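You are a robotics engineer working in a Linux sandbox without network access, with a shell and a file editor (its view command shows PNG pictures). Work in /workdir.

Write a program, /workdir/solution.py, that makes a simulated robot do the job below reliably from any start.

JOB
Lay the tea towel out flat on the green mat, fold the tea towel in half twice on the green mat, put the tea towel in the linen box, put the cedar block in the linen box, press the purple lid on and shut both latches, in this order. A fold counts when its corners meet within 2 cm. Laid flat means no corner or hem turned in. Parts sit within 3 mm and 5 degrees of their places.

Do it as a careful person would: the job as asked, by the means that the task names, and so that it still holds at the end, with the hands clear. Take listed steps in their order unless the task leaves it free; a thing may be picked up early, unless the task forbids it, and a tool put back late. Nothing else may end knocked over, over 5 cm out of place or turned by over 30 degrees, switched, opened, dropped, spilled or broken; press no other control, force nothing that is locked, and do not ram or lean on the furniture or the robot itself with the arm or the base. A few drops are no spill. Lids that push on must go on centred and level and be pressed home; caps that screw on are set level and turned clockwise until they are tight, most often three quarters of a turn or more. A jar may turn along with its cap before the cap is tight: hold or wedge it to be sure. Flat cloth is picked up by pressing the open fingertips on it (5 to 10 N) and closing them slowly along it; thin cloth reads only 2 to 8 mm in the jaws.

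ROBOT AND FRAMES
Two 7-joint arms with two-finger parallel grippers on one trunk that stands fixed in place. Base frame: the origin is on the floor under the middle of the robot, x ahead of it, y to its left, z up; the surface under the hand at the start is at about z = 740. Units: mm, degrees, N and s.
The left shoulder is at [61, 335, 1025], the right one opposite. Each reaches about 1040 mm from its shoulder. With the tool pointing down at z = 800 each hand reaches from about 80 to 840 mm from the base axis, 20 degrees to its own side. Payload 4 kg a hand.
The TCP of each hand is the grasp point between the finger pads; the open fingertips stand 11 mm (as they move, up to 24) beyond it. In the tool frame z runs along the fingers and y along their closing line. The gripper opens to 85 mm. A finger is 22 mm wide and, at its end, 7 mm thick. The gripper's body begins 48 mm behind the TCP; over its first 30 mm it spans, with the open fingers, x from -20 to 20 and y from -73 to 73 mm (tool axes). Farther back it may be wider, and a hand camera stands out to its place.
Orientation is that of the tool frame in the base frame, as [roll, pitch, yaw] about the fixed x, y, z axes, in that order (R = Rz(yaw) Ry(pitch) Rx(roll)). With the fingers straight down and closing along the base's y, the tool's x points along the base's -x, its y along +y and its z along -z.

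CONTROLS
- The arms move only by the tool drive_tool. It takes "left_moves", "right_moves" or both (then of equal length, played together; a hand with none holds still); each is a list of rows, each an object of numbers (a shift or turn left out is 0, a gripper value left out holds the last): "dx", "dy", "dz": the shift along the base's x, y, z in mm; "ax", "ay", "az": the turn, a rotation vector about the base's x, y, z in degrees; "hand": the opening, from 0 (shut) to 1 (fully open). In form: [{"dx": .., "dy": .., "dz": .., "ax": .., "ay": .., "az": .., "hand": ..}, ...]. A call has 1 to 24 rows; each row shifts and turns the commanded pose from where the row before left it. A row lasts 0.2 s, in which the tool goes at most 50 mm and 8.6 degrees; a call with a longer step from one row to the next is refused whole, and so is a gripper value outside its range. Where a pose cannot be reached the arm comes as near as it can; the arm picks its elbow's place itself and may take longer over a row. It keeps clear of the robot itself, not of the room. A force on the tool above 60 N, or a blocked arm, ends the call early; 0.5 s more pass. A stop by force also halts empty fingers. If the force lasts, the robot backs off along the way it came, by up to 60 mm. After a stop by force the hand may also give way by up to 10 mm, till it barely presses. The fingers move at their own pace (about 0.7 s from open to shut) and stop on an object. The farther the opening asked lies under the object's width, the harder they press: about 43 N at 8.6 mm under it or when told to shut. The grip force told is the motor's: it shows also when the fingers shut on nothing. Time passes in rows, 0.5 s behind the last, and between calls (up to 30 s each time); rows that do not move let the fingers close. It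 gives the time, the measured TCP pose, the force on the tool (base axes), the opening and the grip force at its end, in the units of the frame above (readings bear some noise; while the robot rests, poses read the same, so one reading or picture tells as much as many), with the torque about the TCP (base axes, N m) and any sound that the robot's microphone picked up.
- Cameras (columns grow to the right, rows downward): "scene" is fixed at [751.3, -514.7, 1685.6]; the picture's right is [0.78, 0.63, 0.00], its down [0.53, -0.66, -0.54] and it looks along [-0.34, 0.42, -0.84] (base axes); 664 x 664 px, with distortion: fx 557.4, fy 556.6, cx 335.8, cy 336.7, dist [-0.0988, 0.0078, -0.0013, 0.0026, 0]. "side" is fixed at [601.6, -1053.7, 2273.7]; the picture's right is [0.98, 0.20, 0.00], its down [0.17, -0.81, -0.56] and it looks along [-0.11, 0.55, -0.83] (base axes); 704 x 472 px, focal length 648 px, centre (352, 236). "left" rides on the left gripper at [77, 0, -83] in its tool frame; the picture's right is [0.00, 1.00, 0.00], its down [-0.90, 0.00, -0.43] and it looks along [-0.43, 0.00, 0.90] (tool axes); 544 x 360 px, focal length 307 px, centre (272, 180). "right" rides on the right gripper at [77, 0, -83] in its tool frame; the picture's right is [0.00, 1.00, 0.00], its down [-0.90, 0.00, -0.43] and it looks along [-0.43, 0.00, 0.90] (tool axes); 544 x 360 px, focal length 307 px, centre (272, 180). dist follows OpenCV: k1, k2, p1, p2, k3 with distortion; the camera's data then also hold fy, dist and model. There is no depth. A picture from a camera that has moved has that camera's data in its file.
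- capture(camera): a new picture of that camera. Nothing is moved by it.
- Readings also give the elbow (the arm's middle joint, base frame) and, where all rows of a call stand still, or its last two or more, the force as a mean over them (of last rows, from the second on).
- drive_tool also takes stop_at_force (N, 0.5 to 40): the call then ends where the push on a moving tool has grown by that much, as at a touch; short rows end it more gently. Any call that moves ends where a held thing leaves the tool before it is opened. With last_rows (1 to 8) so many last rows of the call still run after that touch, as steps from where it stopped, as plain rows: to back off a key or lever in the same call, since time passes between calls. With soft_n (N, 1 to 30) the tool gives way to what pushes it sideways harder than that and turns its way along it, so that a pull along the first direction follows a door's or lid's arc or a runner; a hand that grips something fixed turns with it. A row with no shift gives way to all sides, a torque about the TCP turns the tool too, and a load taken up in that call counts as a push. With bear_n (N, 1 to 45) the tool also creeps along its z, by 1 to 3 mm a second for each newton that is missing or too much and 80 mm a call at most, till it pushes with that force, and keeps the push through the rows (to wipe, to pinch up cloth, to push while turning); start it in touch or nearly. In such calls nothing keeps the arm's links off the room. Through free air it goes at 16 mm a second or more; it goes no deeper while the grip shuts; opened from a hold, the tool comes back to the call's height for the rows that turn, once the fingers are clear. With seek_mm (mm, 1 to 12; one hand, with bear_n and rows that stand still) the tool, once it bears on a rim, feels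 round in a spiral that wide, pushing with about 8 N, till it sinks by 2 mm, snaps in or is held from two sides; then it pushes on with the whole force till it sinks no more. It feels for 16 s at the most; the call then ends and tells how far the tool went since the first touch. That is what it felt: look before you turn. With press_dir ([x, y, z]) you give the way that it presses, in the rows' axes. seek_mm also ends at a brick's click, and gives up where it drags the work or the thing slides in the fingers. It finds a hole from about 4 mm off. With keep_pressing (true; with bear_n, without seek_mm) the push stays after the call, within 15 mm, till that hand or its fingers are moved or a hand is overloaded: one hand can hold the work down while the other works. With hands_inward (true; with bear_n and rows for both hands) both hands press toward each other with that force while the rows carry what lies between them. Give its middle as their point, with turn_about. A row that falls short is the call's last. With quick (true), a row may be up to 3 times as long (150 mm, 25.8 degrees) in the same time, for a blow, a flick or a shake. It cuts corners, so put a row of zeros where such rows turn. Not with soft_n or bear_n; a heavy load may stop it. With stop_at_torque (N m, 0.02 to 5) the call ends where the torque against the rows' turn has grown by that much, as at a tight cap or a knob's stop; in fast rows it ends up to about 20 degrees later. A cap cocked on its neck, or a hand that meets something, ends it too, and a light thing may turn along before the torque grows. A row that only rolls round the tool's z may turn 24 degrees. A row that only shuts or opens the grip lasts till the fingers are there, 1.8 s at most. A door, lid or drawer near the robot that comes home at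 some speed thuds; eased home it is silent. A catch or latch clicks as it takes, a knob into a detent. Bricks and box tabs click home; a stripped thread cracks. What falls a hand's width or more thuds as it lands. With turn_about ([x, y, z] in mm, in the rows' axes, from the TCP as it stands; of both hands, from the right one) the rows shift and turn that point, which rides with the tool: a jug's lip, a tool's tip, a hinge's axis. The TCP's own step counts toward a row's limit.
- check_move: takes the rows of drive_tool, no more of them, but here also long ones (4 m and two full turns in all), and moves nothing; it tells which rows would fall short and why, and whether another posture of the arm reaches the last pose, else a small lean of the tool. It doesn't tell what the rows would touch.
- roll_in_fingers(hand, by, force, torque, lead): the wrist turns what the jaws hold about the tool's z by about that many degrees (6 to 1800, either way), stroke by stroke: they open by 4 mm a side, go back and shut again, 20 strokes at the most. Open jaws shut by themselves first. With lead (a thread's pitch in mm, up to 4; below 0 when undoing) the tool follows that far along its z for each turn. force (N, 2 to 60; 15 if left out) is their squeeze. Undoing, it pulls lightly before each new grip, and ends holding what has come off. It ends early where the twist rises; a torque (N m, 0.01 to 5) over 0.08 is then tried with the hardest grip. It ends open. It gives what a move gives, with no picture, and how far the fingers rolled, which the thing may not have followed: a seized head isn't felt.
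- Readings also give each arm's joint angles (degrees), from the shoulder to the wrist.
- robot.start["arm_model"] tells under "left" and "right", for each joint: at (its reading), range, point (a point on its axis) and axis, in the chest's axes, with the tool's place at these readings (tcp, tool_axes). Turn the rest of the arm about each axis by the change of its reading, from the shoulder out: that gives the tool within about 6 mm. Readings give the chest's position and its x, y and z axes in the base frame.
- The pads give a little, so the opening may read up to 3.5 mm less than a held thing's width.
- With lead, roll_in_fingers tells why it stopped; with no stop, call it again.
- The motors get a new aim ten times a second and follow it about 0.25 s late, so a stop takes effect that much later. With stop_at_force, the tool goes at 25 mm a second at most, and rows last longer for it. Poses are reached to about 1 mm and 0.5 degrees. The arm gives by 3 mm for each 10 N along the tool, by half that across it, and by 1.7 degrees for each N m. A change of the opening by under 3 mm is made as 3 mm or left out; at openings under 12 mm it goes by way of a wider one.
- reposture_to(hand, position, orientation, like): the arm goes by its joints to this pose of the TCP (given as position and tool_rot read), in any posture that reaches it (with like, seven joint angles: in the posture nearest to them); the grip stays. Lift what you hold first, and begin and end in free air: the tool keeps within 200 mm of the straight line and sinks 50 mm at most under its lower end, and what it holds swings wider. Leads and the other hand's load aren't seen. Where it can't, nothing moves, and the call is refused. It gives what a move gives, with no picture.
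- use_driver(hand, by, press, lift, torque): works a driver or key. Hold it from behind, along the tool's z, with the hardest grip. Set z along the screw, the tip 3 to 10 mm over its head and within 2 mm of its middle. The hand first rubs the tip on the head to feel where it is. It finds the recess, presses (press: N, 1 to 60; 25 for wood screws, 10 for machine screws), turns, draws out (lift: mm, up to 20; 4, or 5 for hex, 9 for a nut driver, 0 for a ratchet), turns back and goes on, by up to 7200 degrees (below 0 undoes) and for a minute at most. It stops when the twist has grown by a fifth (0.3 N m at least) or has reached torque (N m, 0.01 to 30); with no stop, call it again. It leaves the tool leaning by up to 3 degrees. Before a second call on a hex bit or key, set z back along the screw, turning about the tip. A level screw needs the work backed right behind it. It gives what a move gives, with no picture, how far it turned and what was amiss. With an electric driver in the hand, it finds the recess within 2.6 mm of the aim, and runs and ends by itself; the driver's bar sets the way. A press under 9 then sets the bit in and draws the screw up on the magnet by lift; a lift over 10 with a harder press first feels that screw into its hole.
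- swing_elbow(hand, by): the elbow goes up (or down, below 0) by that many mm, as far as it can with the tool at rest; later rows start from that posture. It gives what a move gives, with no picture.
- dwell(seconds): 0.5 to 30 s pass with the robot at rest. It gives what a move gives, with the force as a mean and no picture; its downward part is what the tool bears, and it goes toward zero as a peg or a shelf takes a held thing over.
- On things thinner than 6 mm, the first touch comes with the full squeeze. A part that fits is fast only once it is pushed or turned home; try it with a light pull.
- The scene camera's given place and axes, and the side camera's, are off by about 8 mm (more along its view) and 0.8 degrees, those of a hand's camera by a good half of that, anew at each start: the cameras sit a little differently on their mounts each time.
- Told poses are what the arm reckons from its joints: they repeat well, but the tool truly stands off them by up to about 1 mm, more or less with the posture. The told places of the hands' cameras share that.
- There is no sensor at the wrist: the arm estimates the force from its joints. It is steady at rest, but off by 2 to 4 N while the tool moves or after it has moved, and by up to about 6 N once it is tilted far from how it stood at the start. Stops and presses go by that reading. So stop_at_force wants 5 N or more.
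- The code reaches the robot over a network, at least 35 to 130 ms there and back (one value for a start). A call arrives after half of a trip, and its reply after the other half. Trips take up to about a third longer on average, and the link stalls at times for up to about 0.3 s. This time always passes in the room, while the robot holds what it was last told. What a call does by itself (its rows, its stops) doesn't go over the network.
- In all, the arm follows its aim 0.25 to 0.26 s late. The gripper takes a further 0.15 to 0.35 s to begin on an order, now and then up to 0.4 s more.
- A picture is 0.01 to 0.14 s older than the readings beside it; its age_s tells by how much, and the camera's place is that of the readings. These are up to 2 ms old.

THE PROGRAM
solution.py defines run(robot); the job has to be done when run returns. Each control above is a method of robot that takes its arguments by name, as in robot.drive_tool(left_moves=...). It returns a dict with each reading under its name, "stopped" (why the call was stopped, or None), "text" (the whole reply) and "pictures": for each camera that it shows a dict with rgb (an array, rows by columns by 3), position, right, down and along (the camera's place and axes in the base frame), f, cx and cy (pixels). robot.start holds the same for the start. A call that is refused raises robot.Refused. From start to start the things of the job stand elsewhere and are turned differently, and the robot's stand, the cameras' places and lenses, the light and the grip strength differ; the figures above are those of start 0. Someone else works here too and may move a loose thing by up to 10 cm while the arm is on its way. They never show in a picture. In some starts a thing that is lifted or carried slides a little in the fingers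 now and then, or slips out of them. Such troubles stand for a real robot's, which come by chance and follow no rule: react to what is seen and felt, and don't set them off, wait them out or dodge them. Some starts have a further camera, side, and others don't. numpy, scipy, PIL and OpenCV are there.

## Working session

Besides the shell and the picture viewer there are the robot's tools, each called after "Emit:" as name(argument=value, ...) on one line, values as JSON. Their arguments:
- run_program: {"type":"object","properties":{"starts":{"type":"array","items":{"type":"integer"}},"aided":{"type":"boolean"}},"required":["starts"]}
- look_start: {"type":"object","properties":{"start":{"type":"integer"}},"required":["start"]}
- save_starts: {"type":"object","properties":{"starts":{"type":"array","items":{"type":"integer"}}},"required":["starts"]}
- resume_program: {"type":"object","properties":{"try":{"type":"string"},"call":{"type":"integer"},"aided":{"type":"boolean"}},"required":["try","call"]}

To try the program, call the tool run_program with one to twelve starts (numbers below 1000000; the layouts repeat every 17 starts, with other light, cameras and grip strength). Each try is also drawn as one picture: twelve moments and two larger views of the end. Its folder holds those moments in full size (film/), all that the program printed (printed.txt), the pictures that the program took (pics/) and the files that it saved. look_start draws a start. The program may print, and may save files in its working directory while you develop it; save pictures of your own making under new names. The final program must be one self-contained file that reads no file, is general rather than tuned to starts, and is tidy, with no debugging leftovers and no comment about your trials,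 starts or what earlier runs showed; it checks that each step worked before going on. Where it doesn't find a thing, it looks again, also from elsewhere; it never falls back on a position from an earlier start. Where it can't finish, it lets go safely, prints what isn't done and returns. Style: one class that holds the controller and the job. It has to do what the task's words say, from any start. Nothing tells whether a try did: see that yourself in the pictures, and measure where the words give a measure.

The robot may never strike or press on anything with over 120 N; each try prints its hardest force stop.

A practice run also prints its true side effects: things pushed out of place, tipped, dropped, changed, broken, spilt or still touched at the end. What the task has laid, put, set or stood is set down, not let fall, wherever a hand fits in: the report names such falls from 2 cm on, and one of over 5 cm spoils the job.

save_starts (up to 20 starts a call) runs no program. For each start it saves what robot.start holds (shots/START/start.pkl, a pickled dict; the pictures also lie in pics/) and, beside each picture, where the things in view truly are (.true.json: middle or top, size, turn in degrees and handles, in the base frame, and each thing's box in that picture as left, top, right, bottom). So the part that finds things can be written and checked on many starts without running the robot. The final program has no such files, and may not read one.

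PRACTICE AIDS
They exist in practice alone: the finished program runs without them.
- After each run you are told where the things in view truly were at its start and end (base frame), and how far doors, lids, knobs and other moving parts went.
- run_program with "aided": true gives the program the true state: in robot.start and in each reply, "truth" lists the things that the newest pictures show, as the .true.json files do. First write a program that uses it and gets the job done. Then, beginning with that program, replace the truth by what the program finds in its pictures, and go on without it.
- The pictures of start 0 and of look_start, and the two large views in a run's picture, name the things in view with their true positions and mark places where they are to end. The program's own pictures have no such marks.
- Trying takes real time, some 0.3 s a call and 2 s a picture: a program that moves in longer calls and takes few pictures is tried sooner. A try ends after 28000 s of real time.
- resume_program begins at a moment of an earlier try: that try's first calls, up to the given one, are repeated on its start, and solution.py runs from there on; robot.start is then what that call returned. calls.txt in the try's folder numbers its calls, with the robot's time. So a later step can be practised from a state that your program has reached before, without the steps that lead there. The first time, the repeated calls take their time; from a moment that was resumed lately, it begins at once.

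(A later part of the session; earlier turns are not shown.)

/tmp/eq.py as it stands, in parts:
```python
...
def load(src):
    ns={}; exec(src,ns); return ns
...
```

```bash
cd /workdir && cat src/70_pack.py src/80_job.py src/40_towelsee.py; sed -n 1,60p src/60_things.py
```

```text
    # ---------------------------------------------------------------- the block

    def find_box(self):
        return self.find('box', self.see_box, 370, 90)

    def plan_block(self, block, box):
        """The hand, its poses for taking the block and for setting it down, and the width that it grips.
        Both poses lean alike, across the closing line, so the block comes down as flat as it lay."""
        for slope, hand in itertools.product(range(0, 42, 3), SIDE):
            for turn, width in ((0, BLOCK_SIZE[1]), (180, BLOCK_SIZE[1]), (90, BLOCK_SIZE[0]), (270, BLOCK_SIZE[0])):
                height = 3 + 11 * math.sin(math.radians(slope))
                poses = [self.at_tip(hand, np.r_[xy, z + height], way + 180, toward(way) * slope, width) for xy, z, way in
                         ((block[:2], TABLE_Z, block[2] + turn), (box[:2], TABLE_Z + 4, self.bearing(hand, box)))]
                if abs(self.winding(hand, block, poses[0][3])) < 100 and all(
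                        self.reaches(hand, pose[:3] + [0, 0, dz], pose[4:]) for pose in poses for dz in (0, 110)):
                    return hand, *poses, width
        raise Unfinished('the block is out of reach')

    def take_block(self, box):
        """Picks the block up; returns the plan for it, or None if it is not in the hand."""
        block = self.find('block', self.see_block, 330)
        for _ in range(3):
            hand, take, put, width = self.plan_block(block, box)
            self.go({hand: shifted(take, dz=110)}, opening={hand: width + 32})
            self.travel({hand: self.backed(take, 45)})
            seen = self.see_block(self.shoot(hand), block, 70)
            if seen is None:
                return None
            moved, block = norm(seen[:2] - block[:2]) + abs(wrap(seen[2] - block[2], 180)) / 2, seen
            if moved < 8:
                break
        self.move({hand: take}, step=20)
        self.grip([hand], 0)
        self.lift([hand], 25, step=20)
        self.trace('block', [hand])
        if abs(self.opening(hand) - width + 2) < 6:
            return hand, put, width
        self.let_go(hand, width + 32)
        return None

    @staticmethod
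    def backed(pose, distance):
        """The pose drawn back along the fingers."""
        return shifted(pose, *(-distance * tool_axes(pose[3], pose[4:])[:, 2]))

    def let_go(self, hand, width):
        """Sets down what the hand holds, opens the hand and lifts it clear."""
        if self.opening(hand) > 1:
            self.lift([hand], TABLE_Z + 20 - self.pose(hand)[2], step=5, stop_at_force=6)
        self.grip([hand], width)
        self.travel({hand: self.level(hand)})

    def block_in_box(self, box):
        picture = self.look_at(self.nearer_hand(box), box, 370, SIDE[self.nearer_hand(box)] * 90)
        return any(patch['area'] > 700 and np.all(np.abs((patch['middle'] - box[:2]) @ turn2(box[2])) < (115, 85))
                   for patch in self.patches(picture, 'cedar', TABLE_Z + 30, box))

    def pack_block(self):
        for _ in range(5):
            box = self.find_box()
            plan = self.take_block(box)
            if plan is None:
                continue
            hand, put, width = plan
            if self.go({hand: shifted(put, dz=110)}, loaded=True) and self.opening(hand) > width / 2:
                self.move({hand: shifted(put, dz=45)}, step=25)
                self.let_go(hand, width + 14)
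            if self.block_in_box(box):
                return
        raise Unfinished('the cedar block is not in the box')


    # ---------------------------------------------------------------- the whole job

    def get_ready(self):
        self.find_mat()
        self.calibrate()
        self.find_box()

    def stand_back(self):
        """Sets down whatever the hands hold, and takes them away."""
        for hand in SIDE:
            if self.opening(hand) > 0.6 and self.now[hand + '_gripper_force'] > 2:
                self.let_go(hand, self.opening(hand) + 25)
        self.go({})

    def work(self):
        """Does the steps in their order; one that fails is begun anew, twice at the most."""
        steps = [('find the mat and the box', self.get_ready),
                 ('lay the tea towel flat, fold it twice and put it in the box', self.pack_towel),
                 ('put the cedar block in the box', self.pack_block),
                 ('press the lid on', self.put_lid_on),
                 ('shut both latches', self.shut_latches)]
        failures = 0
        while steps and failures < 3:
            try:
                steps[0][1]()
                self.say('STEP done', steps[0][0][:14])
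                steps, failures = steps[1:], 0
            except Exception as trouble:
                print('Trouble:', trouble)
                self.say('STEP trouble', trouble)
                failures += 1
                self.stand_back()
        self.stand_back()
        print('Not done: ' + '; '.join(words for words, _ in steps) if steps else 'The job is done.')
    # ---------------------------------------------------------------- seeing the towel

    def over_mat(self, xy, margin=0.0):
        return np.all(np.abs(self.mat_coordinates(xy)) < self.mat_size / 2 - margin, axis=-1)

    def see_towel(self, picture, middle, half, z=MAT_Z + 2):
        """The towel in a picture, as a dict of its maps, outline, area, tips and bare corners; None if it isn't there."""
        xy = self.grid(middle, half)
        tone, seen = self.sample(picture, xy, z)
        stripe = self.shows('stripe', tone) & seen
        pale = np.abs(tone[..., 1] + 0.015) < 0.135
        cloth = np.where(self.over_mat(xy, 4), pale, self.shows('linen', cv2.GaussianBlur(tone, (0, 0), 1.2)) | stripe) & seen
        cloth = cv2.morphologyEx(cloth.astype(np.uint8), cv2.MORPH_CLOSE, cv2.getStructuringElement(cv2.MORPH_ELLIPSE, (9, 9)))
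        parts = [part for part in self.blobs(cloth) if part.sum() > 3000 and (part & stripe).sum() > 150]
        if not parts:
            return None
        cloth = ndimage.binary_fill_holes(parts[0])
        outline = max(cv2.findContours(cloth.astype(np.uint8), cv2.RETR_EXTERNAL, cv2.CHAIN_APPROX_NONE)[0], key=len)[:, 0, ::-1]
        seen[[0, -1]] = seen[:, [0, -1]] = False
        to_stripe = ndimage.distance_transform_edt(~ndimage.binary_opening(stripe & cloth, np.ones((2, 2))))
        towel = dict(xy=xy, tone=tone, cloth=cloth, area=float(cloth.sum()), middle=xy[cloth].mean(0),
                     outline=xy[tuple(outline.T)], stripes=xy[to_stripe == 0], to_stripe=to_stripe[tuple(outline.T)],
                     hidden=ndimage.distance_transform_edt(seen)[tuple(outline.T)] < 4)
        towel['tips'] = self.tips(towel)
        towel['corners'] = self.see_corners(picture, middle, half, z)
        return towel

    def tips(self, towel):
        """The sharp points of the outline, best first. Each has its place, the way into the cloth
        and a score that is high where it looks like a corner: white, at a hem's width from the stripes."""
        line = ndimage.gaussian_filter1d(towel['outline'], 1.5, axis=0, mode='wrap')
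        run = np.r_[0, np.cumsum(np.linalg.norm(np.diff(line, axis=0, append=line[:1]), axis=1))]

        def along(distance):
            return np.column_stack([np.interp(run[:-1] + distance, run[:-1], line[:, k], period=run[-1]) for k in (0, 1)])

        ahead, behind = along(24) - line, along(-24) - line
        turning = np.sign(np.sum(line[:, 0] * np.roll(line[:, 1], -1) - line[:, 1] * np.roll(line[:, 0], -1)))
        angle = np.degrees(turning * (np.arctan2(*behind.T[::-1]) - np.arctan2(*ahead.T[::-1]))) % 360
        sharpest = (angle == ndimage.minimum_filter1d(angle, 31, mode='wrap')) & (angle < 148) & ~towel['hidden']
        found = []
        for k in np.flatnonzero(sharpest):
            score = np.interp(angle[k], (100, 140), (1, 0)) * np.interp(towel['to_stripe'][k], (5, 20, 33, 50), (0.3, 1, 1, 0.1))
            found.append(dict(place=line[k], inward=unit(unit(ahead[k]) + unit(behind[k])), score=score))
        return sorted(found, key=lambda tip: -tip['score'])

    def see_corners(self, picture, middle, half, z):
        """The corners that lie flat and bare, best first. Each has its place, the ways of its long and its short
        edge, and a score. They are told by their pattern: a square of linen, and the stripes that end beside it."""
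        xy = self.grid(middle, half)
        tone, seen = self.sample(picture, xy, z)
        warm, green = tone[..., 0], tone[..., 1]
        to_stripe = ndimage.distance_transform_edt(~ndimage.binary_opening(self.shows('stripe', tone) & seen, np.ones((2, 2))))
        maps = np.dstack([np.clip(warm, -0.04, 0.13), np.clip((-warm - np.abs(green)) / 0.45, 0, 1), seen])
        maps = cv2.GaussianBlur(maps.astype(np.float32), (0, 0), 1.3)

        def match(places, angle, turn):
            def mean(longs, shorts):
                offsets = np.array([toward(angle) * u + toward(angle + turn) * v for u in longs for v in shorts])
                at = (places[:, None] + offsets - xy[0, 0])[..., ::-1].astype(np.float32)
                return cv2.remap(maps, at, None, cv2.INTER_LINEAR).mean(1).T

            hem, bars = (4, 10, 16, 22), (29, 41, 45, 49)
            strips = np.array([[mean([depth], hem), mean(hem, [depth])] for depth in (11, 3, -3, -11)])
            steps = (strips[:2, :, 0].min(0) - strips[2:, :, 0].max(0)) * (strips[2, :, 2] > 0.9)
            stripes = mean(bars, (5, 11, 17))[1] - mean(bars[:3], [-8])[1] - 2 * mean((8, 19), (5, 17))[1]
            return (8 * steps.min(0) + 2 * steps.mean(0)) * np.maximum(stripes, 0) / (1 + self.over_mat(places, -5))

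        def best_fits(places, angles, turns):
            ways = list(itertools.product(angles, turns))
            scores = np.array([match(places, *way) for way in ways])
            return scores.max(0), [ways[k] for k in scores.argmax(0)]

        places, found = xy[::3, ::3][np.abs(to_stripe[::3, ::3] - 28) < 10], []
        if len(places):
            scores, ways = best_fits(places, range(0, 360, 10), (90, -90))
            while scores.max() > 0.12 and len(found) < 5:
                k = scores.argmax()
                near = self.grid(places[k], (3, 3), 0.5).reshape(-1, 2)
                fine, fine_ways = best_fits(near, ways[k][0] + np.arange(-8, 9, 2), ways[k][1:])
                angle, turn = fine_ways[fine.argmax()]
                found.append(dict(place=near[fine.argmax()], long=toward(angle), short=toward(angle + turn), score=fine.max()))
                scores[np.linalg.norm(places - places[k], axis=1) < 25] = 0
        return sorted((corner for corner in found if corner['score'] > 0.2), key=lambda corner: -corner['score'])

    def middle_line(self, towel, near, angle, reach=120):
        """A point on the thin line that runs through `near` or close by, and the line's heading."""
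        warm = np.clip(towel['tone'][..., 0], -0.4, 0.2)
        inside = ndimage.binary_erosion(towel['cloth'], iterations=6)
        depth = ((cv2.GaussianBlur(warm, (0, 0), 4) - warm) * inside).astype(np.float32)

        def strength(shift, turn):
            points = near + np.array([[x, shift] for x in range(-reach, reach + 1, 3)]) @ turn2(angle + turn).T
            return ndimage.map_coordinates(depth, (points - towel['xy'][0, 0]).T, order=1).sum()

        shift, turn = max(itertools.product(np.arange(-15, 15.1, 0.5), np.arange(-8, 8.1, 0.5)), key=lambda fit: strength(*fit))
        return near + toward(angle + turn + 90) * shift, angle + turn

    @staticmethod
    def cloth_ends(towel, point, angle):
        """Where a line through the point leaves the cloth, backward and forward."""
        points = point + np.arange(-300, 300, 0.5)[:, None] * toward(angle)
        inside = points[ndimage.map_coordinates(towel['cloth'].astype(float), (points - towel['xy'][0, 0]).T, order=1) > 0.5]
        return inside[[0, -1]] if len(inside) else np.array([point, point])

    def spot_towel(self, picture, near=None):
        """The middle of the blue stripes that lie between pale cloth, or None."""
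        xy = self.grid(self.mat[:2] + [150, 0], (380, 520), 2) if near is None else self.grid(near[:2], (220, 220), 2)
        tone, seen = self.sample(picture, xy, TABLE_Z + 20)
        pale = (np.abs(tone[..., 0]) < 0.2) & (np.abs(tone[..., 1]) < 0.08) & (tone[..., 2] > -1) & seen
        between = ndimage.binary_closing(pale, np.ones((5, 5)), iterations=6)
        stripes = self.shows('stripe', tone) & between
        votes = cv2.GaussianBlur(stripes.astype(np.float32), (0, 0), 35)
        if votes.max() < 0.012:
            return None
        points = xy[stripes & (np.linalg.norm(xy - xy[np.unravel_index(votes.argmax(), votes.shape)], axis=-1) < 210)]
        return np.percentile(points, [5, 95], axis=0).mean(0)

    # ---------------------------------------------------------------- seeing the box, the lid and the block

    def patches(self, picture, kind, z, near=None, half=230):
        """The patches of a colour on a level plane, round a place or all over the table, largest first.
        Each has its points, its area, its rectangle, and the tones that lie round it."""
        pitch = 2.0 if near is None else 0.5 if half < 120 else 1.0
        xy = self.grid((580, 0), (440, 720), pitch) if near is None else self.grid(near[:2], (half, half), pitch)
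        tone, seen = self.sample(picture, xy, z)
        found = []
        for blob in self.blobs(self.shows(kind, tone) & seen, 3 if near is None else 5):
            gap = cv2.distanceTransform((~blob).astype(np.uint8), cv2.DIST_L2, 3) * pitch
            middle, angle, size = self.rectangle(xy[blob])
            found.append(dict(points=xy[blob], area=blob.sum() * pitch ** 2, middle=middle, angle=angle, size=size,
                              around=tone[(gap > 5) & (gap < 18) & seen], whole=seen[gap < 3].all()))
        return [patch for patch in found if len(patch['around'])]

    def see_block(self, picture, near=None, half=230, z=TABLE_Z):
        """The block's x, y and heading, or None."""
        for patch in self.patches(picture, 'cedar', z + BLOCK_SIZE[2] * 0.6, near, half):
            warm = np.mean(patch['around'][:, 0] > 0.3)
            if patch['whole'] and 36 < patch['size'][0] < 76 and 800 < patch['area'] < 3300 and warm < 0.06:
                return np.r_[patch['middle'], patch['angle']]
        return None

    def see_lid(self, picture, near=None, half=260):
        """The lid's x, y and heading, roughly and from its outline, or None."""
        for patch in self.patches(picture, 'lid', TABLE_Z + 30, near, half):
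            if np.all(np.abs(patch['size'] / LID_SIZE - 1.1) < 0.35) and patch['area'] > 35000:
                return np.r_[patch['middle'], patch['angle']]
        return None

    def lid_outline(self, picture, near):
        """The rays to the edge of the lid-coloured patch that lies at a place."""
        tone = cv2.GaussianBlur(picture['tone'], (0, 0), 1) - self.white[picture['camera']]
        mask = self.shows('lid', tone)
        middle = self.project(picture, np.r_[near[:2], TABLE_Z + 40])[0]
        blobs = [blob for blob in self.blobs(mask & (picture['free'] > 0)) if blob.sum() > 8000]
        if not blobs:
            return np.zeros((0, 3))
        blob = min(blobs, key=lambda blob: norm(np.argwhere(blob).mean(0)[::-1] - middle))
        edge = max(cv2.findContours(blob.astype(np.uint8), cv2.RETR_EXTERNAL, cv2.CHAIN_APPROX_NONE)[0], key=len)[::3, 0]
        clear = cv2.erode(picture['free'] * ~self.shows('purple', tone), np.ones((9, 9), np.uint8), borderValue=0)
        return self.rays(picture, edge[clear[edge[:, 1], edge[:, 0]] > 0])

    def fit_lid(self, pictures, near):
        """The lid's pose, at the middle of its handle's top, fitted to its outline in pictures from two places."""
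        views = [(self.camera_frame(picture)[0], self.lid_outline(picture, near)) for picture in pictures]

        def misses(lid):
            axes, off = tool_axes(lid[3], lid[4:]), []
            for place, rays in views:
                start, ways = (place - lid[:3]) @ axes, rays @ axes
                over = np.array([np.abs(start[:2] + ways[:, :2] * (depth - start[2]) / ways[:, 2:])
                                 for depth in (4, HANDLE_HEIGHT)]) - np.array(LID_SIZE) / 2 + LID_ROUNDING
                outside = np.linalg.norm(np.maximum(over, 0), axis=2) + np.minimum(over.max(2), 0) - LID_ROUNDING
                off.append(outside.min(0))
            return np.concatenate(off)

        if min(len(rays) for _, rays in views) < 60:
            return None
```

```bash
cd /workdir && for s in 155 158 160 164 165; do echo "== $s"; ls runs/084_start$s/pics | tr '\n' ' ' | fold -w 200 | tail -5; echo; wc -l runs/084_start$s/calls.txt; done; grep -n -i "stop\|force" runs/084_start158/calls.txt | head -20; head -5 runs/084_start158/calls.txt
```

```text
== 155
405_right.png 416_left.json 416_left.png 418_right.json 418_right.png 422_left.json 422_left.png 423_right.json 423_right.png 431_left.json 431_left.png 432_right.json 432_right.png 442_right.json 442
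_right.png 444_right.json 444_right.png 446_right.json 446_right.png 448_left.json 448_left.png 451_left.json 451_left.png 461_right.json 461_right.png 463_left.json 463_left.png 465_left.json 465_lef
t.png 467_left.json 467_left.png 470_left.json 470_left.png 476_left.json 476_left.png 482_left.json 482_left.png 484_left.json 484_left.png 486_left.json 486_left.png 488_right.json 488_right.png 490
_right.json 490_right.png 493_right.json 493_right.png 495_right.json 495_right.png 502_right.json 502_right.png 508_right.json 508_right.png 510_right.json 510_right.png 512_right.json 512_right.png 
518_right.json 518_right.png 545_right.json 545_right.png 
493 runs/084_start155/calls.txt
== 158
ft.png 392_right.json 392_right.png 394_left.json 394_left.png 395_right.json 395_right.png 402_left.json 402_left.png 403_right.json 403_right.png 412_right.json 412_right.png 414_right.json 414_righ
t.png 417_right.json 417_right.png 419_left.json 419_left.png 422_left.json 422_left.png 432_right.json 432_right.png 434_left.json 434_left.png 437_left.json 437_left.png 439_left.json 439_left.png 4
41_left.json 441_left.png 447_left.json 447_left.png 453_left.json 453_left.png 455_left.json 455_left.png 457_left.json 457_left.png 459_right.json 459_right.png 462_right.json 462_right.png 466_righ
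t.json 466_right.png 468_right.json 468_right.png 474_right.json 474_right.png 480_right.json 480_right.png 482_right.json 482_right.png 484_right.json 484_right.png 490_right.json 490_right.png 518_r
ight.json 518_right.png 
467 runs/084_start158/calls.txt
== 160
left.json 608_left.png 610_left.json 610_left.png 611_right.json 611_right.png 617_left.json 617_left.png 618_right.json 618_right.png 629_left.json 629_left.png 631_right.json 631_right.png 634_left.
json 634_left.png 635_right.json 635_right.png 642_left.json 642_left.png 643_right.json 643_right.png 653_right.json 653_right.png 655_right.json 655_right.png 657_right.json 657_right.png 659_left.j
son 659_left.png 662_left.json 662_left.png 673_right.json 673_right.png 675_left.json 675_left.png 677_left.json 677_left.png 679_left.json 679_left.png 681_left.json 681_left.png 690_left.json 690_l
eft.png 692_left.json 692_left.png 694_left.json 694_left.png 696_left.json 696_left.png 698_right.json 698_right.png 701_right.json 701_right.png 704_right.json 704_right.png 706_right.json 706_right
.png 713_right.json 713_right.png 720_right.json 720_right.png 722_right.json 722_right.png 724_right.json 724_right.png 730_right.json 730_right.png 757_right.json 757_right.png 
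699 runs/084_start160/calls.txt
== 164
t.png 199_left.json 199_left.png 200_right.json 200_right.png 212_left.json 212_left.png 214_right.json 214_right.png 217_left.json 217_left.png 218_right.json 218_right.png 226_left.json 226_left.png
 227_right.json 227_right.png 237_right.json 237_right.png 239_right.json 239_right.png 241_right.json 241_right.png 243_left.json 243_left.png 247_left.json 247_left.png 259_right.json 259_right.png 
261_left.json 261_left.png 263_left.json 263_left.png 265_left.json 265_left.png 267_left.json 267_left.png 274_left.json 274_left.png 280_left.json 280_left.png 282_left.json 282_left.png 284_left.js
on 284_left.png 286_right.json 286_right.png 288_right.json 288_right.png 292_right.json 292_right.png 294_right.json 294_right.png 296_right.json 296_right.png 302_right.json 302_right.png 309_right.
json 309_right.png 311_right.json 311_right.png 313_right.json 313_right.png 319_right.json 319_right.png 347_right.json 347_right.png 
305 runs/084_start164/calls.txt
== 165
7_right.png 373_left.json 373_left.png 374_right.json 374_right.png 386_left.json 386_left.png 388_right.json 388_right.png 391_left.json 391_left.png 392_right.json 392_right.png 398_left.json 398_le
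ft.png 399_right.json 399_right.png 409_right.json 409_right.png 411_right.json 411_right.png 413_right.json 413_right.png 415_left.json 415_left.png 418_left.json 418_left.png 429_right.json 429_righ
t.png 431_left.json 431_left.png 433_left.json 433_left.png 435_left.json 435_left.png 437_left.json 437_left.png 443_left.json 443_left.png 449_left.json 449_left.png 451_left.json 451_left.png 453_l
eft.json 453_left.png 456_right.json 456_right.png 458_right.json 458_right.png 461_right.json 461_right.png 463_right.json 463_right.png 469_right.json 469_right.png 475_right.json 475_right.png 477_
right.json 477_right.png 479_right.json 479_right.png 486_right.json 486_right.png 513_right.json 513_right.png 
463 runs/084_start165/calls.txt
1 1.5 s drive_tool
2 1.6 s capture
3 1.8 s capture
4 4.2 s drive_tool
5 4.3 s capture
```

```bash
cd /workdir && cat > /tmp/mont.py <<'E'
import glob,re,json,sys,os
import numpy as np,cv2
def seq(d):
    fs=sorted(glob.glob(d+'/pics/*.png'),key=lambda f:int(os.path.basename(f).split('_')[0]))
    return [(int(os.path.basename(f).split('_')[0]),os.path.basename(f).split('_')[1][:-4],f) for f in fs]
rows=[]
for s in range(155,167):
    d=f'runs/084_start{s}'
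    q=seq(d)
    # last triple of right pictures preceded by left,right
    idx=[i for i in range(2,len(q)-3) if q[i-2][1]=='left' and q[i-1][1]=='right' and q[i-1][0]-q[i-2][0]==1 and q[i][1]==q[i+1][1]==q[i+2][1]=='right']
    i=idx[-1]
    print(s,[x[:2] for x in q[i-7:i+4]],[q[k][0] for k in idx])
    rows.append((s,q[i+2][2],q[i-6][2],q[i-4][2]))
json.dump(rows,open('/tmp/rows.json','w'))
ims=[]
for s,a,b,c in rows:
    im=cv2.imread(a); cv2.putText(im,str(s),(5,25),0,0.9,(0,0,255),2); ims.append(im)
cv2.imwrite('/tmp/inbox.png',np.vstack([np.hstack(ims[k:k+3]) for k in range(0,12,3)]))
ims=[]
for s,a,b,c in rows:
    im=cv2.imread(b); cv2.putText(im,str(s),(5,25),0,0.9,(0,0,255),2); ims.append(im)
cv2.imwrite('/tmp/onmat.png',np.vstack([np.hstack(ims[k:k+3]) for k in range(0,12,3)]))
E
python3 /tmp/mont.py; cat runs/084_start164/pics/241_right.json; cat src/30_mat.py | sed -n 25,80p; grep -n "def look_at\b" -A14 src/*.py; grep -n "def look_at_mat" -A14 src/*.py
```

```text
155 [(405, 'right'), (416, 'left'), (418, 'right'), (422, 'left'), (423, 'right'), (431, 'left'), (432, 'right'), (442, 'right'), (444, 'right'), (446, 'right'), (448, 'left')] [442]
156 [(147, 'right'), (159, 'left'), (162, 'right'), (165, 'left'), (166, 'right'), (173, 'left'), (174, 'right'), (185, 'right'), (187, 'right'), (189, 'right'), (192, 'left')] [185]
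157 [(153, 'right'), (167, 'left'), (169, 'right'), (173, 'left'), (174, 'right'), (180, 'left'), (181, 'right'), (192, 'right'), (194, 'right'), (196, 'right'), (198, 'left')] [192]
158 [(379, 'right'), (390, 'left'), (392, 'right'), (394, 'left'), (395, 'right'), (402, 'left'), (403, 'right'), (412, 'right'), (414, 'right'), (417, 'right'), (419, 'left')] [412]
159 [(248, 'right'), (260, 'left'), (262, 'right'), (266, 'left'), (267, 'right'), (273, 'left'), (274, 'right'), (285, 'right'), (287, 'right'), (289, 'right'), (291, 'left')] [285]
160 [(618, 'right'), (629, 'left'), (631, 'right'), (634, 'left'), (635, 'right'), (642, 'left'), (643, 'right'), (653, 'right'), (655, 'right'), (657, 'right'), (659, 'left')] [653]
161 [(237, 'right'), (249, 'left'), (252, 'right'), (255, 'left'), (256, 'right'), (267, 'left'), (268, 'right'), (279, 'right'), (281, 'right'), (284, 'right'), (286, 'left')] [279]
162 [(141, 'right'), (154, 'left'), (156, 'right'), (159, 'left'), (160, 'right'), (167, 'left'), (168, 'right'), (181, 'right'), (183, 'right'), (185, 'right'), (187, 'left')] [181]
163 [(146, 'right'), (160, 'left'), (162, 'right'), (166, 'left'), (167, 'right'), (173, 'left'), (174, 'right'), (186, 'right'), (188, 'right'), (190, 'right'), (192, 'left')] [186]
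164 [(200, 'right'), (212, 'left'), (214, 'right'), (217, 'left'), (218, 'right'), (226, 'left'), (227, 'right'), (237, 'right'), (239, 'right'), (241, 'right'), (243, 'left')] [237]
165 [(374, 'right'), (386, 'left'), (388, 'right'), (391, 'left'), (392, 'right'), (398, 'left'), (399, 'right'), (409, 'right'), (411, 'right'), (413, 'right'), (415, 'left')] [409]
166 [(218, 'right'), (230, 'left'), (232, 'right'), (235, 'left'), (236, 'right'), (248, 'left'), (249, 'right'), (260, 'right'), (262, 'right'), (264, 'right'), (266, 'left')] [260]
{"position": [524.9, -382.4, 1110.0], "right": [1.0, -0.0013, 0.007], "down": [-0.0013, -1.0, 0.0016], "along": [0.007, -0.0016, -1.0], "f": 307.2, "cx": 272.0, "cy": 180.0, "age_s": 0.049}        self.first_pictures = pictures
        for hand in SIDE:
            if self.now[hand + '_joint angles'][6] < 0:
                self.unwind(hand, self.aim(hand, [400, SIDE[hand] * 430, TABLE_Z + 270], SIDE[hand] * 180))
        for x in (420, 320, 540):
            if self.mat is None:
                self.travel({hand: self.view_pose(hand, [x, side * 220, MAT_Z], 440, 180) for hand, side in SIDE.items()})
                self.mat = self.spot_mat([self.shoot(hand) for hand in SIDE])
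        if self.mat is None:
            raise Unfinished('the green mat was not found')

    def calibrate(self):
        """Looks at the mat's edges from several sides and fits its place and the errors of both camera mounts."""
        pictures = []
        for x, y, height, yaw, tilt in ((50, 210, 330, 30, 25), (0, 190, 300, 95, 0), (0, 240, 420, 180, 0),
                                        (0, 170, 260, 250, 25)):
            self.travel({hand: self.view_pose(hand, self.on_mat(x, side * y), height, side * yaw, tilt)
                         for hand, side in SIDE.items()}, opening=0)
            pictures += [self.shoot(hand) for hand in SIDE]
        for reach in (30, 8, 4):
            self.fit_mat(pictures, reach)
        for hand in SIDE:
            ring = self.mat_edge(12)[0][None]
            samples = [self.sample(picture, ring, TABLE_Z) for picture in pictures if picture['camera'] == hand]
            self.white[hand] = self.white[hand] + np.median(np.vstack([tone[seen] for tone, seen in samples]), 0)

    def mat_edge(self, outside=0.0):
        """Points round the mat, their outward normals, and the same normals in the mat's axes."""
        points, normals = [], []
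        for normal in np.array([[1, 0], [-1, 0], [0, 1], [0, -1]]):
            across = np.abs(normal[::-1])
            for place in np.arange(12 - across @ self.mat_size / 2, across @ self.mat_size / 2 - 12, 10):
                points.append(normal * (self.mat_size / 2 + outside) + across * place)
                normals.append(normal)
        turn = turn2(self.mat[2]).T
        return self.mat[:2] + np.array(points) @ turn, np.array(normals) @ turn, np.array(normals)

    def fit_mat(self, pictures, reach):
        points, normals, sides = self.mat_edge()
        edges = [(picture, *self.edge_pixels(picture, points, normals, MAT_Z, 1, (0.27, 0), reach))
                 for picture in pictures]
        edges = [edge for edge in edges if len(edge[2])]
        if sum(len(kept) for _, _, kept in edges) < 100:
            raise Unfinished("the mat's edges do not show")

        def misses(guess):
            self.mat, self.mat_size = guess[:3], guess[3:5]
            self.mount_error = dict(zip(SIDE, guess[5:].reshape(2, 6)))
            off = [((self.mat_coordinates(self.on_plane(picture, pixels, MAT_Z)) - sides[kept] * self.mat_size / 2)
                    * sides[kept]).sum(1) for picture, pixels, kept in edges]
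            return np.concatenate(off + [self.mat_size - MAT_SIZE, guess[5:] * np.tile(np.repeat([0.3, 3], 3), 2)])

        first = np.r_[self.mat, self.mat_size, *(self.mount_error.get(hand, np.zeros(6)) for hand in SIDE)]
        self.misfit = misses(least_squares(misses, first, loss='soft_l1', x_scale='jac').x)

src/60_things.py:100:    def look_at(self, hand, place, height, yaw=None):
src/60_things.py-101-        """Takes a picture of a place from above, or from as near to that as the hand reaches."""
src/60_things.py-102-        yaw = self.bearing(hand, place) + 180 if yaw is None else yaw
src/60_things.py-103-        for lower, tilt in ((0, 0), (0, -10), (40, -15), (80, -25), (0, 15), (0, 30), (0, 0)):
src/60_things.py-104-            pose = self.view_pose(hand, np.r_[place[:2], TABLE_Z], height - lower, yaw, tilt)
src/60_things.py-105-            if self.reaches(hand, pose[:3], pose[4:]):
src/60_things.py-106-                break
src/60_things.py-107-        self.go({hand: pose}, opening={hand: 0})
src/60_things.py-108-        return self.shoot(hand)
src/60_things.py-109-
src/60_things.py-110-    def guesses(self, name, see):
src/60_things.py-111-        """Where to look for a thing: where it was last seen, where the fixed cameras show it, and then everywhere."""
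src/60_things.py-112-        if name in self.places:
src/60_things.py-113-            yield self.places[name]
src/60_things.py-114-        yield from [place for place in map(see, self.first_pictures) if place is not None][:1]
src/52_spread.py:43:    def look_at_mat(self):
src/52_spread.py-44-        self.go({'left': self.view_pose('left', self.on_mat(-34, 0), 500, 180)}, opening=85)
src/52_spread.py-45-        return self.see_towel(self.shoot('left'), self.mat[:2], (230, 290))
src/52_spread.py-46-
src/52_spread.py-47-    def fetch_towel(self):
src/52_spread.py-48-        """Finds the towel where it lies off the mat, and starts on it."""
src/52_spread.py-49-        heap = self.find('tea towel', self.spot_towel, 400, 180)
src/52_spread.py-50-        box = self.places.get('box')
src/52_spread.py-51-        if box is not None and norm(heap - box[:2]) < 150:
src/52_spread.py-52-            place = box[:2] + np.clip(heap - box[:2], (-50, -30), (50, 30))
src/52_spread.py-53-            self.unfurl_from([dict(place=place + [0, 24], inward=toward(-90))])
src/52_spread.py-54-            return
src/52_spread.py-55-        corners = self.see_corners(self.last_picture, heap, (190, 210), TABLE_Z + 2)
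src/52_spread.py-56-        if not corners:
src/52_spread.py-57-            corners = self.see_corners(self.look_at('left', heap + [0, 90], 280, 150), heap, (190, 210), TABLE_Z + 2)
```

View /tmp/inbox.png

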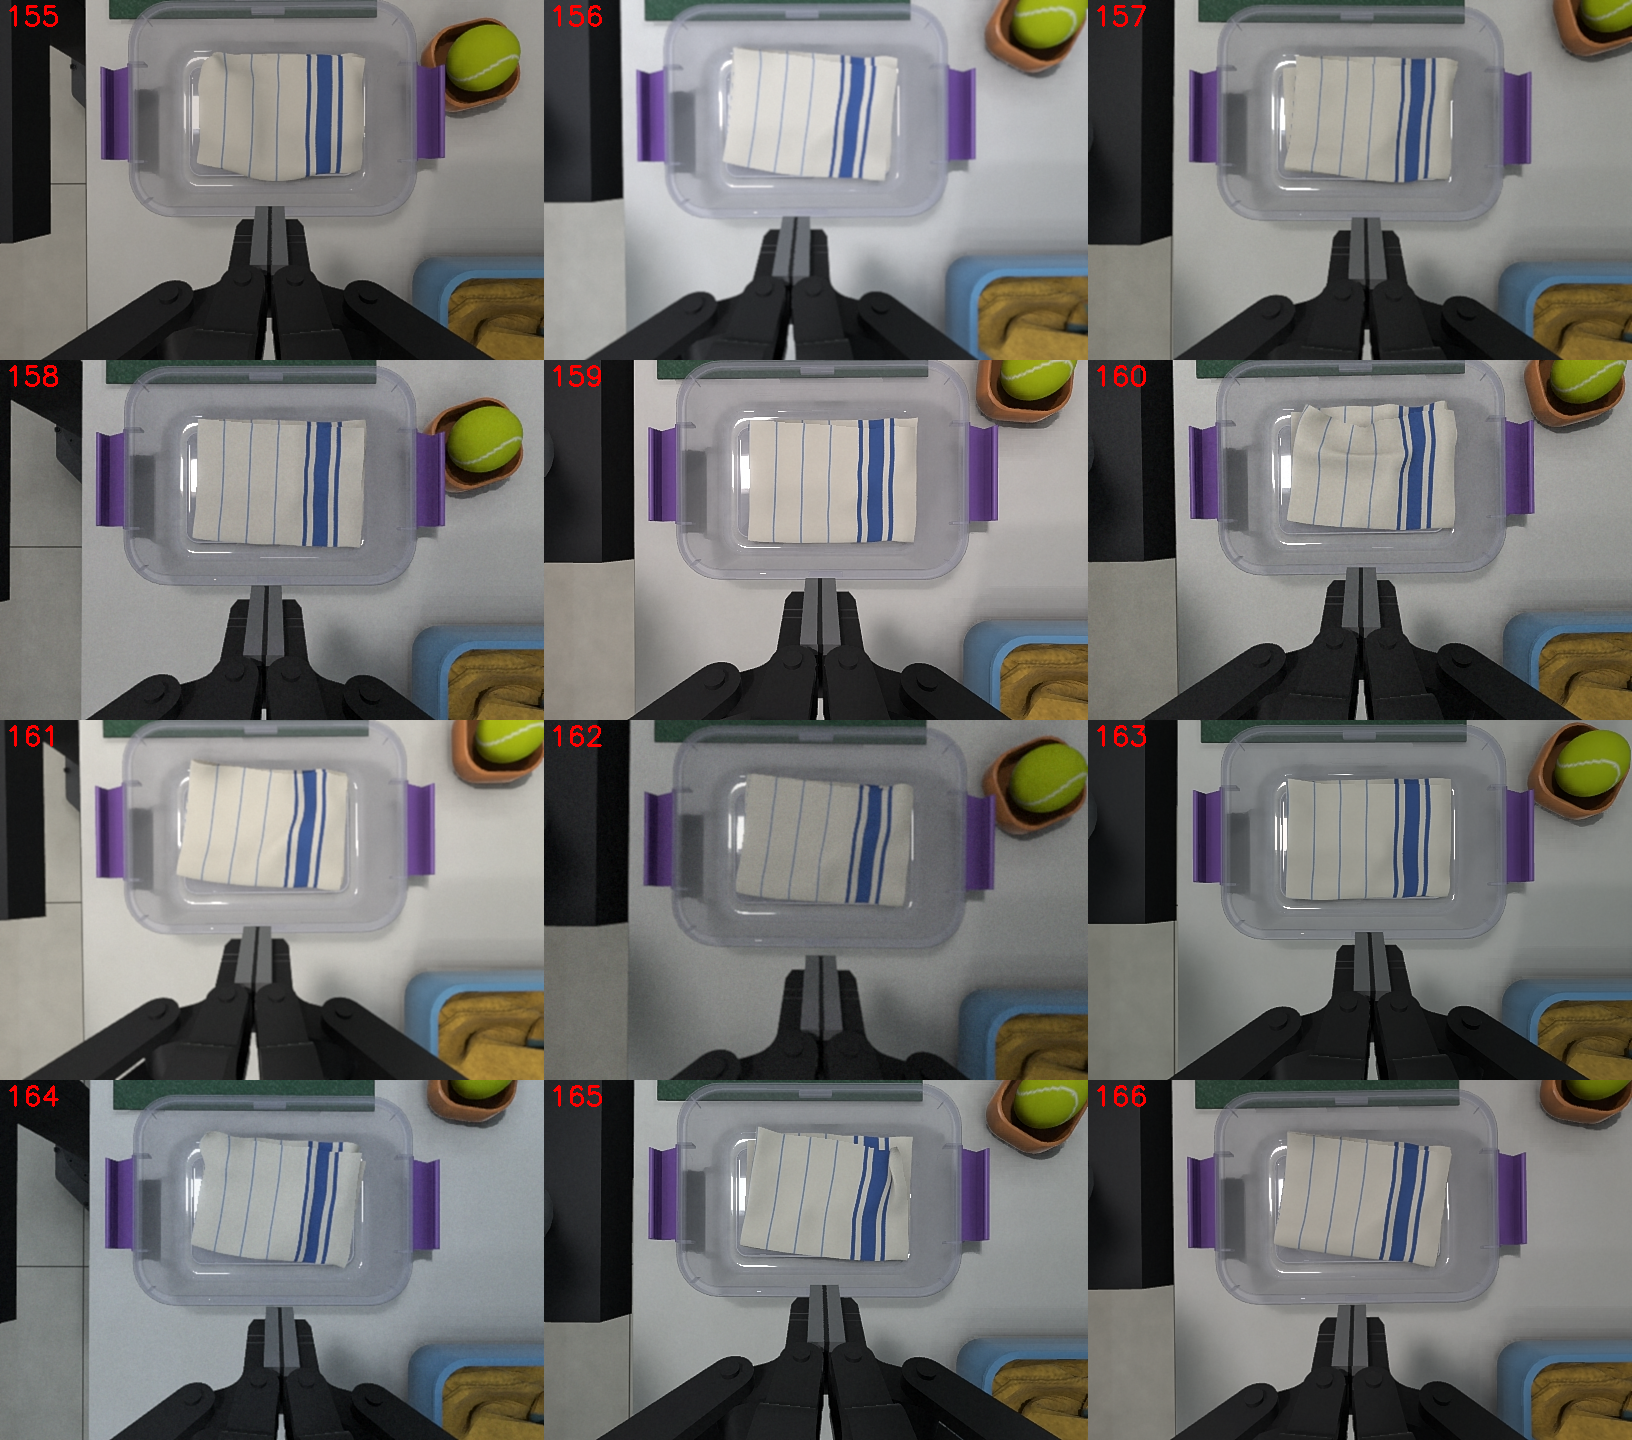

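View /tmp/onmat.png

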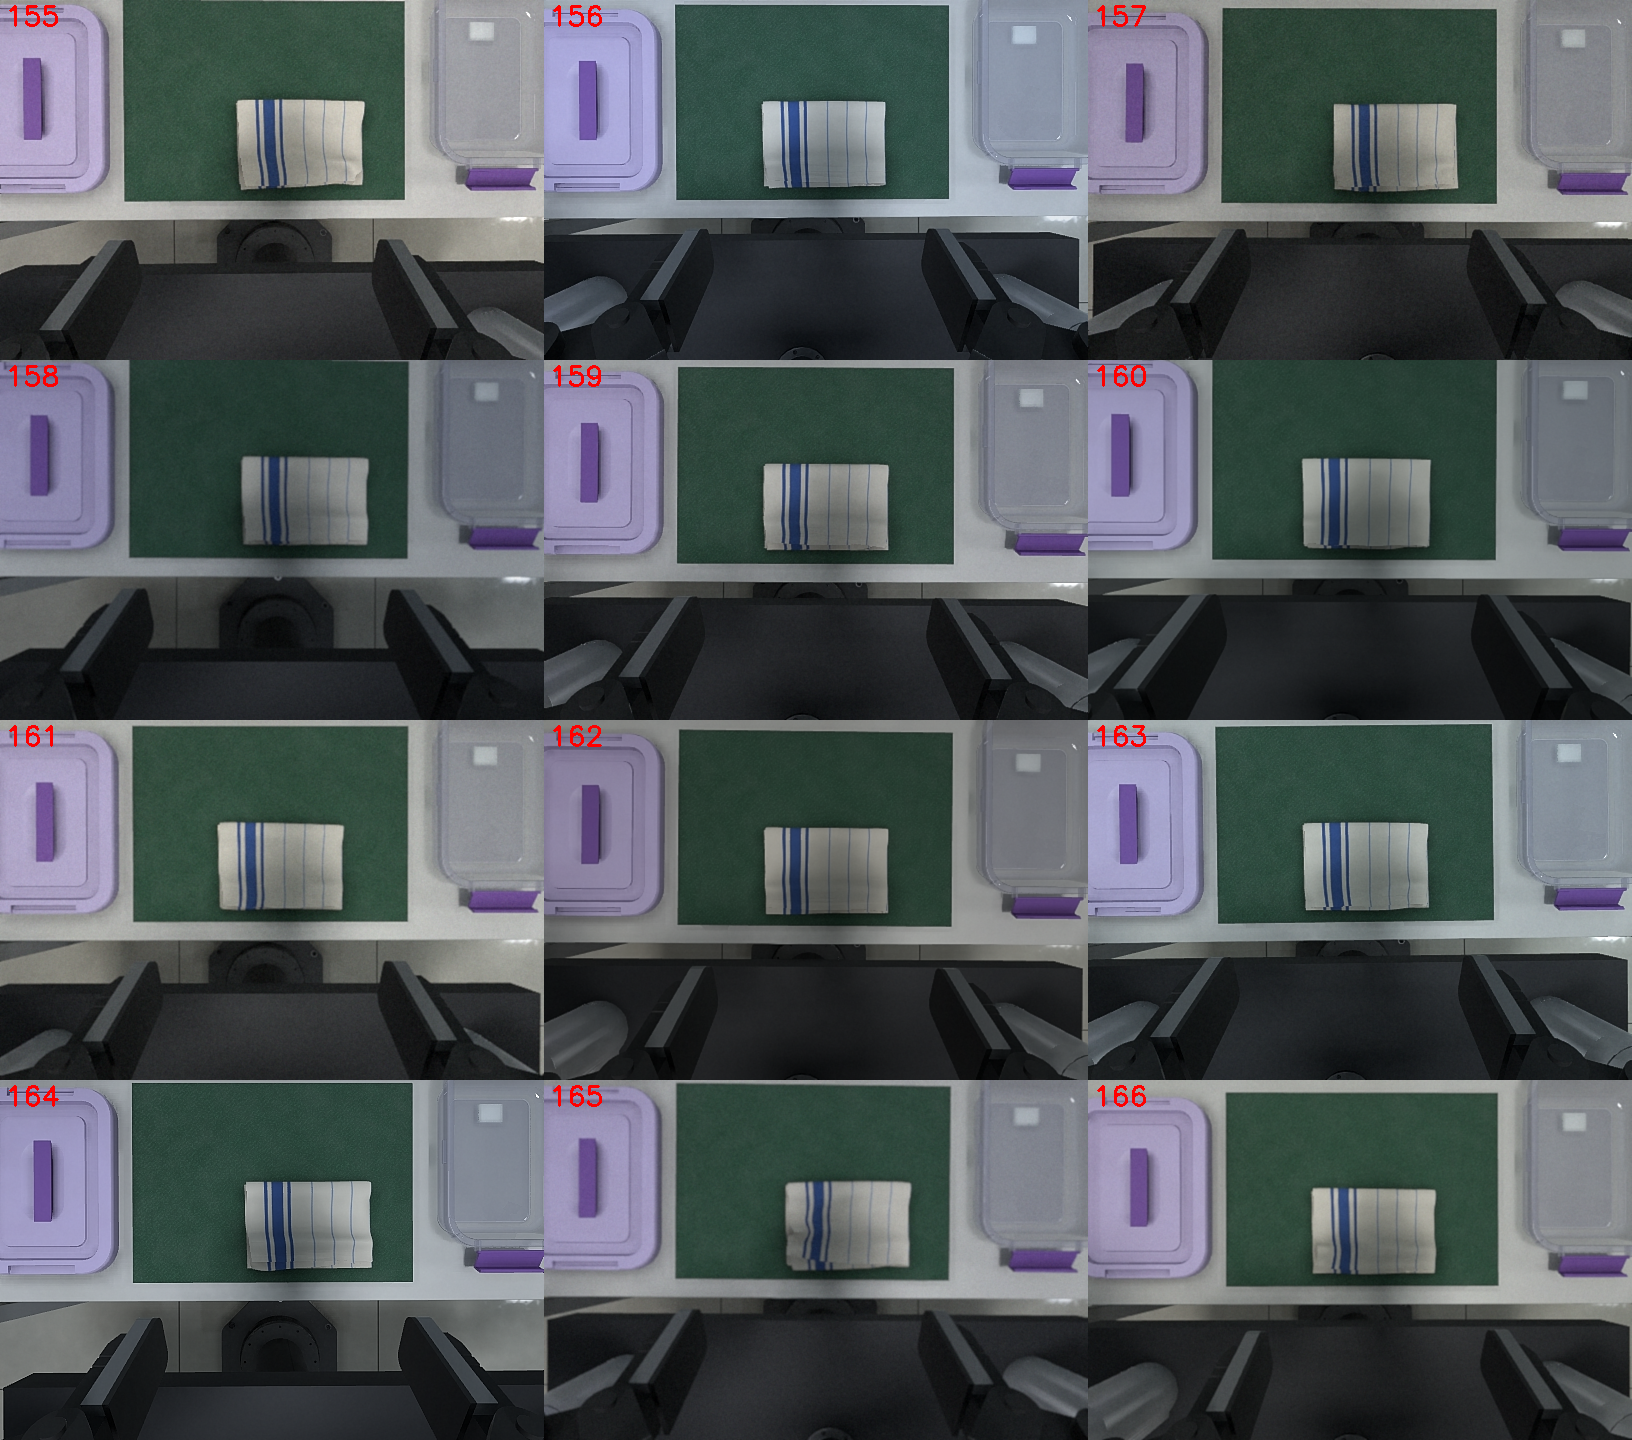

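```bash
cd /workdir && cat > /tmp/mont2.py <<'E'
import glob,re,json,sys,os
import numpy as np,cv2
def seq(d):
    fs=sorted(glob.glob(d+'/pics/*.png'),key=lambda f:int(os.path.basename(f).split('_')[0]))
    return [(int(os.path.basename(f).split('_')[0]),os.path.basename(f).split('_')[1][:-4],f) for f in fs]
def rect(f,mid,half,z,sc=2.0):
    j=json.load(open(f[:-4]+'.json')); im=cv2.imread(f)
    xs=mid[0]+half[0]-np.arange(0,2*half[0],1/sc); ys=mid[1]+half[1]-np.arange(0,2*half[1],1/sc)
    P=np.dstack([*np.meshgrid(xs,ys,indexing='ij'),np.full((len(xs),len(ys)),z)])-j['position']
    d=P@np.array(j['along']); u=(P@np.array(j['right']))/d*j['f']+j['cx']-.5; v=(P@np.array(j['down']))/d*j['f']+j['cy']-.5
    return cv2.remap(im,u.astype(np.float32),v.astype(np.float32),cv2.INTER_CUBIC)
out=[]
for s in map(int,sys.argv[1:]):
    d=f'runs/084_start{s}'
    q=seq(d)
    idx=[i for i in range(2,len(q)-3) if q[i-2][1]=='left' and q[i-1][1]=='right' and q[i-1][0]-q[i-2][0]==1 and q[i][1]==q[i+1][1]==q[i+2][1]=='right']
    i=idx[-1]
    ims=[cv2.resize(cv2.imread(q[k][2]),None,fx=.8,fy=.8,interpolation=cv2.INTER_AREA) for k in (i-4,i-2)]
    a=cv2.imread(q[i+2][2]); ims.append(cv2.resize(a[20:200,160:400],(384,288),interpolation=cv2.INTER_CUBIC))
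    ims.append(cv2.resize(cv2.imread(q[i+6][2])[20:200,150:390],(384,288),interpolation=cv2.INTER_CUBIC))
    cv2.putText(ims[0],str(s),(5,25),0,0.9,(0,0,255),2)
    print(s,[x[:2] for x in q[i:i+10]])
    out.append(np.hstack(ims))
cv2.imwrite('/tmp/z.png',np.vstack(out))
E
python3 /tmp/mont2.py 155 158 160 164 165
```

```text
155 [(442, 'right'), (444, 'right'), (446, 'right'), (448, 'left'), (451, 'left'), (461, 'right'), (463, 'left'), (465, 'left'), (467, 'left'), (470, 'left')]
158 [(412, 'right'), (414, 'right'), (417, 'right'), (419, 'left'), (422, 'left'), (432, 'right'), (434, 'left'), (437, 'left'), (439, 'left'), (441, 'left')]
160 [(653, 'right'), (655, 'right'), (657, 'right'), (659, 'left'), (662, 'left'), (673, 'right'), (675, 'left'), (677, 'left'), (679, 'left'), (681, 'left')]
164 [(237, 'right'), (239, 'right'), (241, 'right'), (243, 'left'), (247, 'left'), (259, 'right'), (261, 'left'), (263, 'left'), (265, 'left'), (267, 'left')]
165 [(409, 'right'), (411, 'right'), (413, 'right'), (415, 'left'), (418, 'left'), (429, 'right'), (431, 'left'), (433, 'left'), (435, 'left'), (437, 'left')]
```

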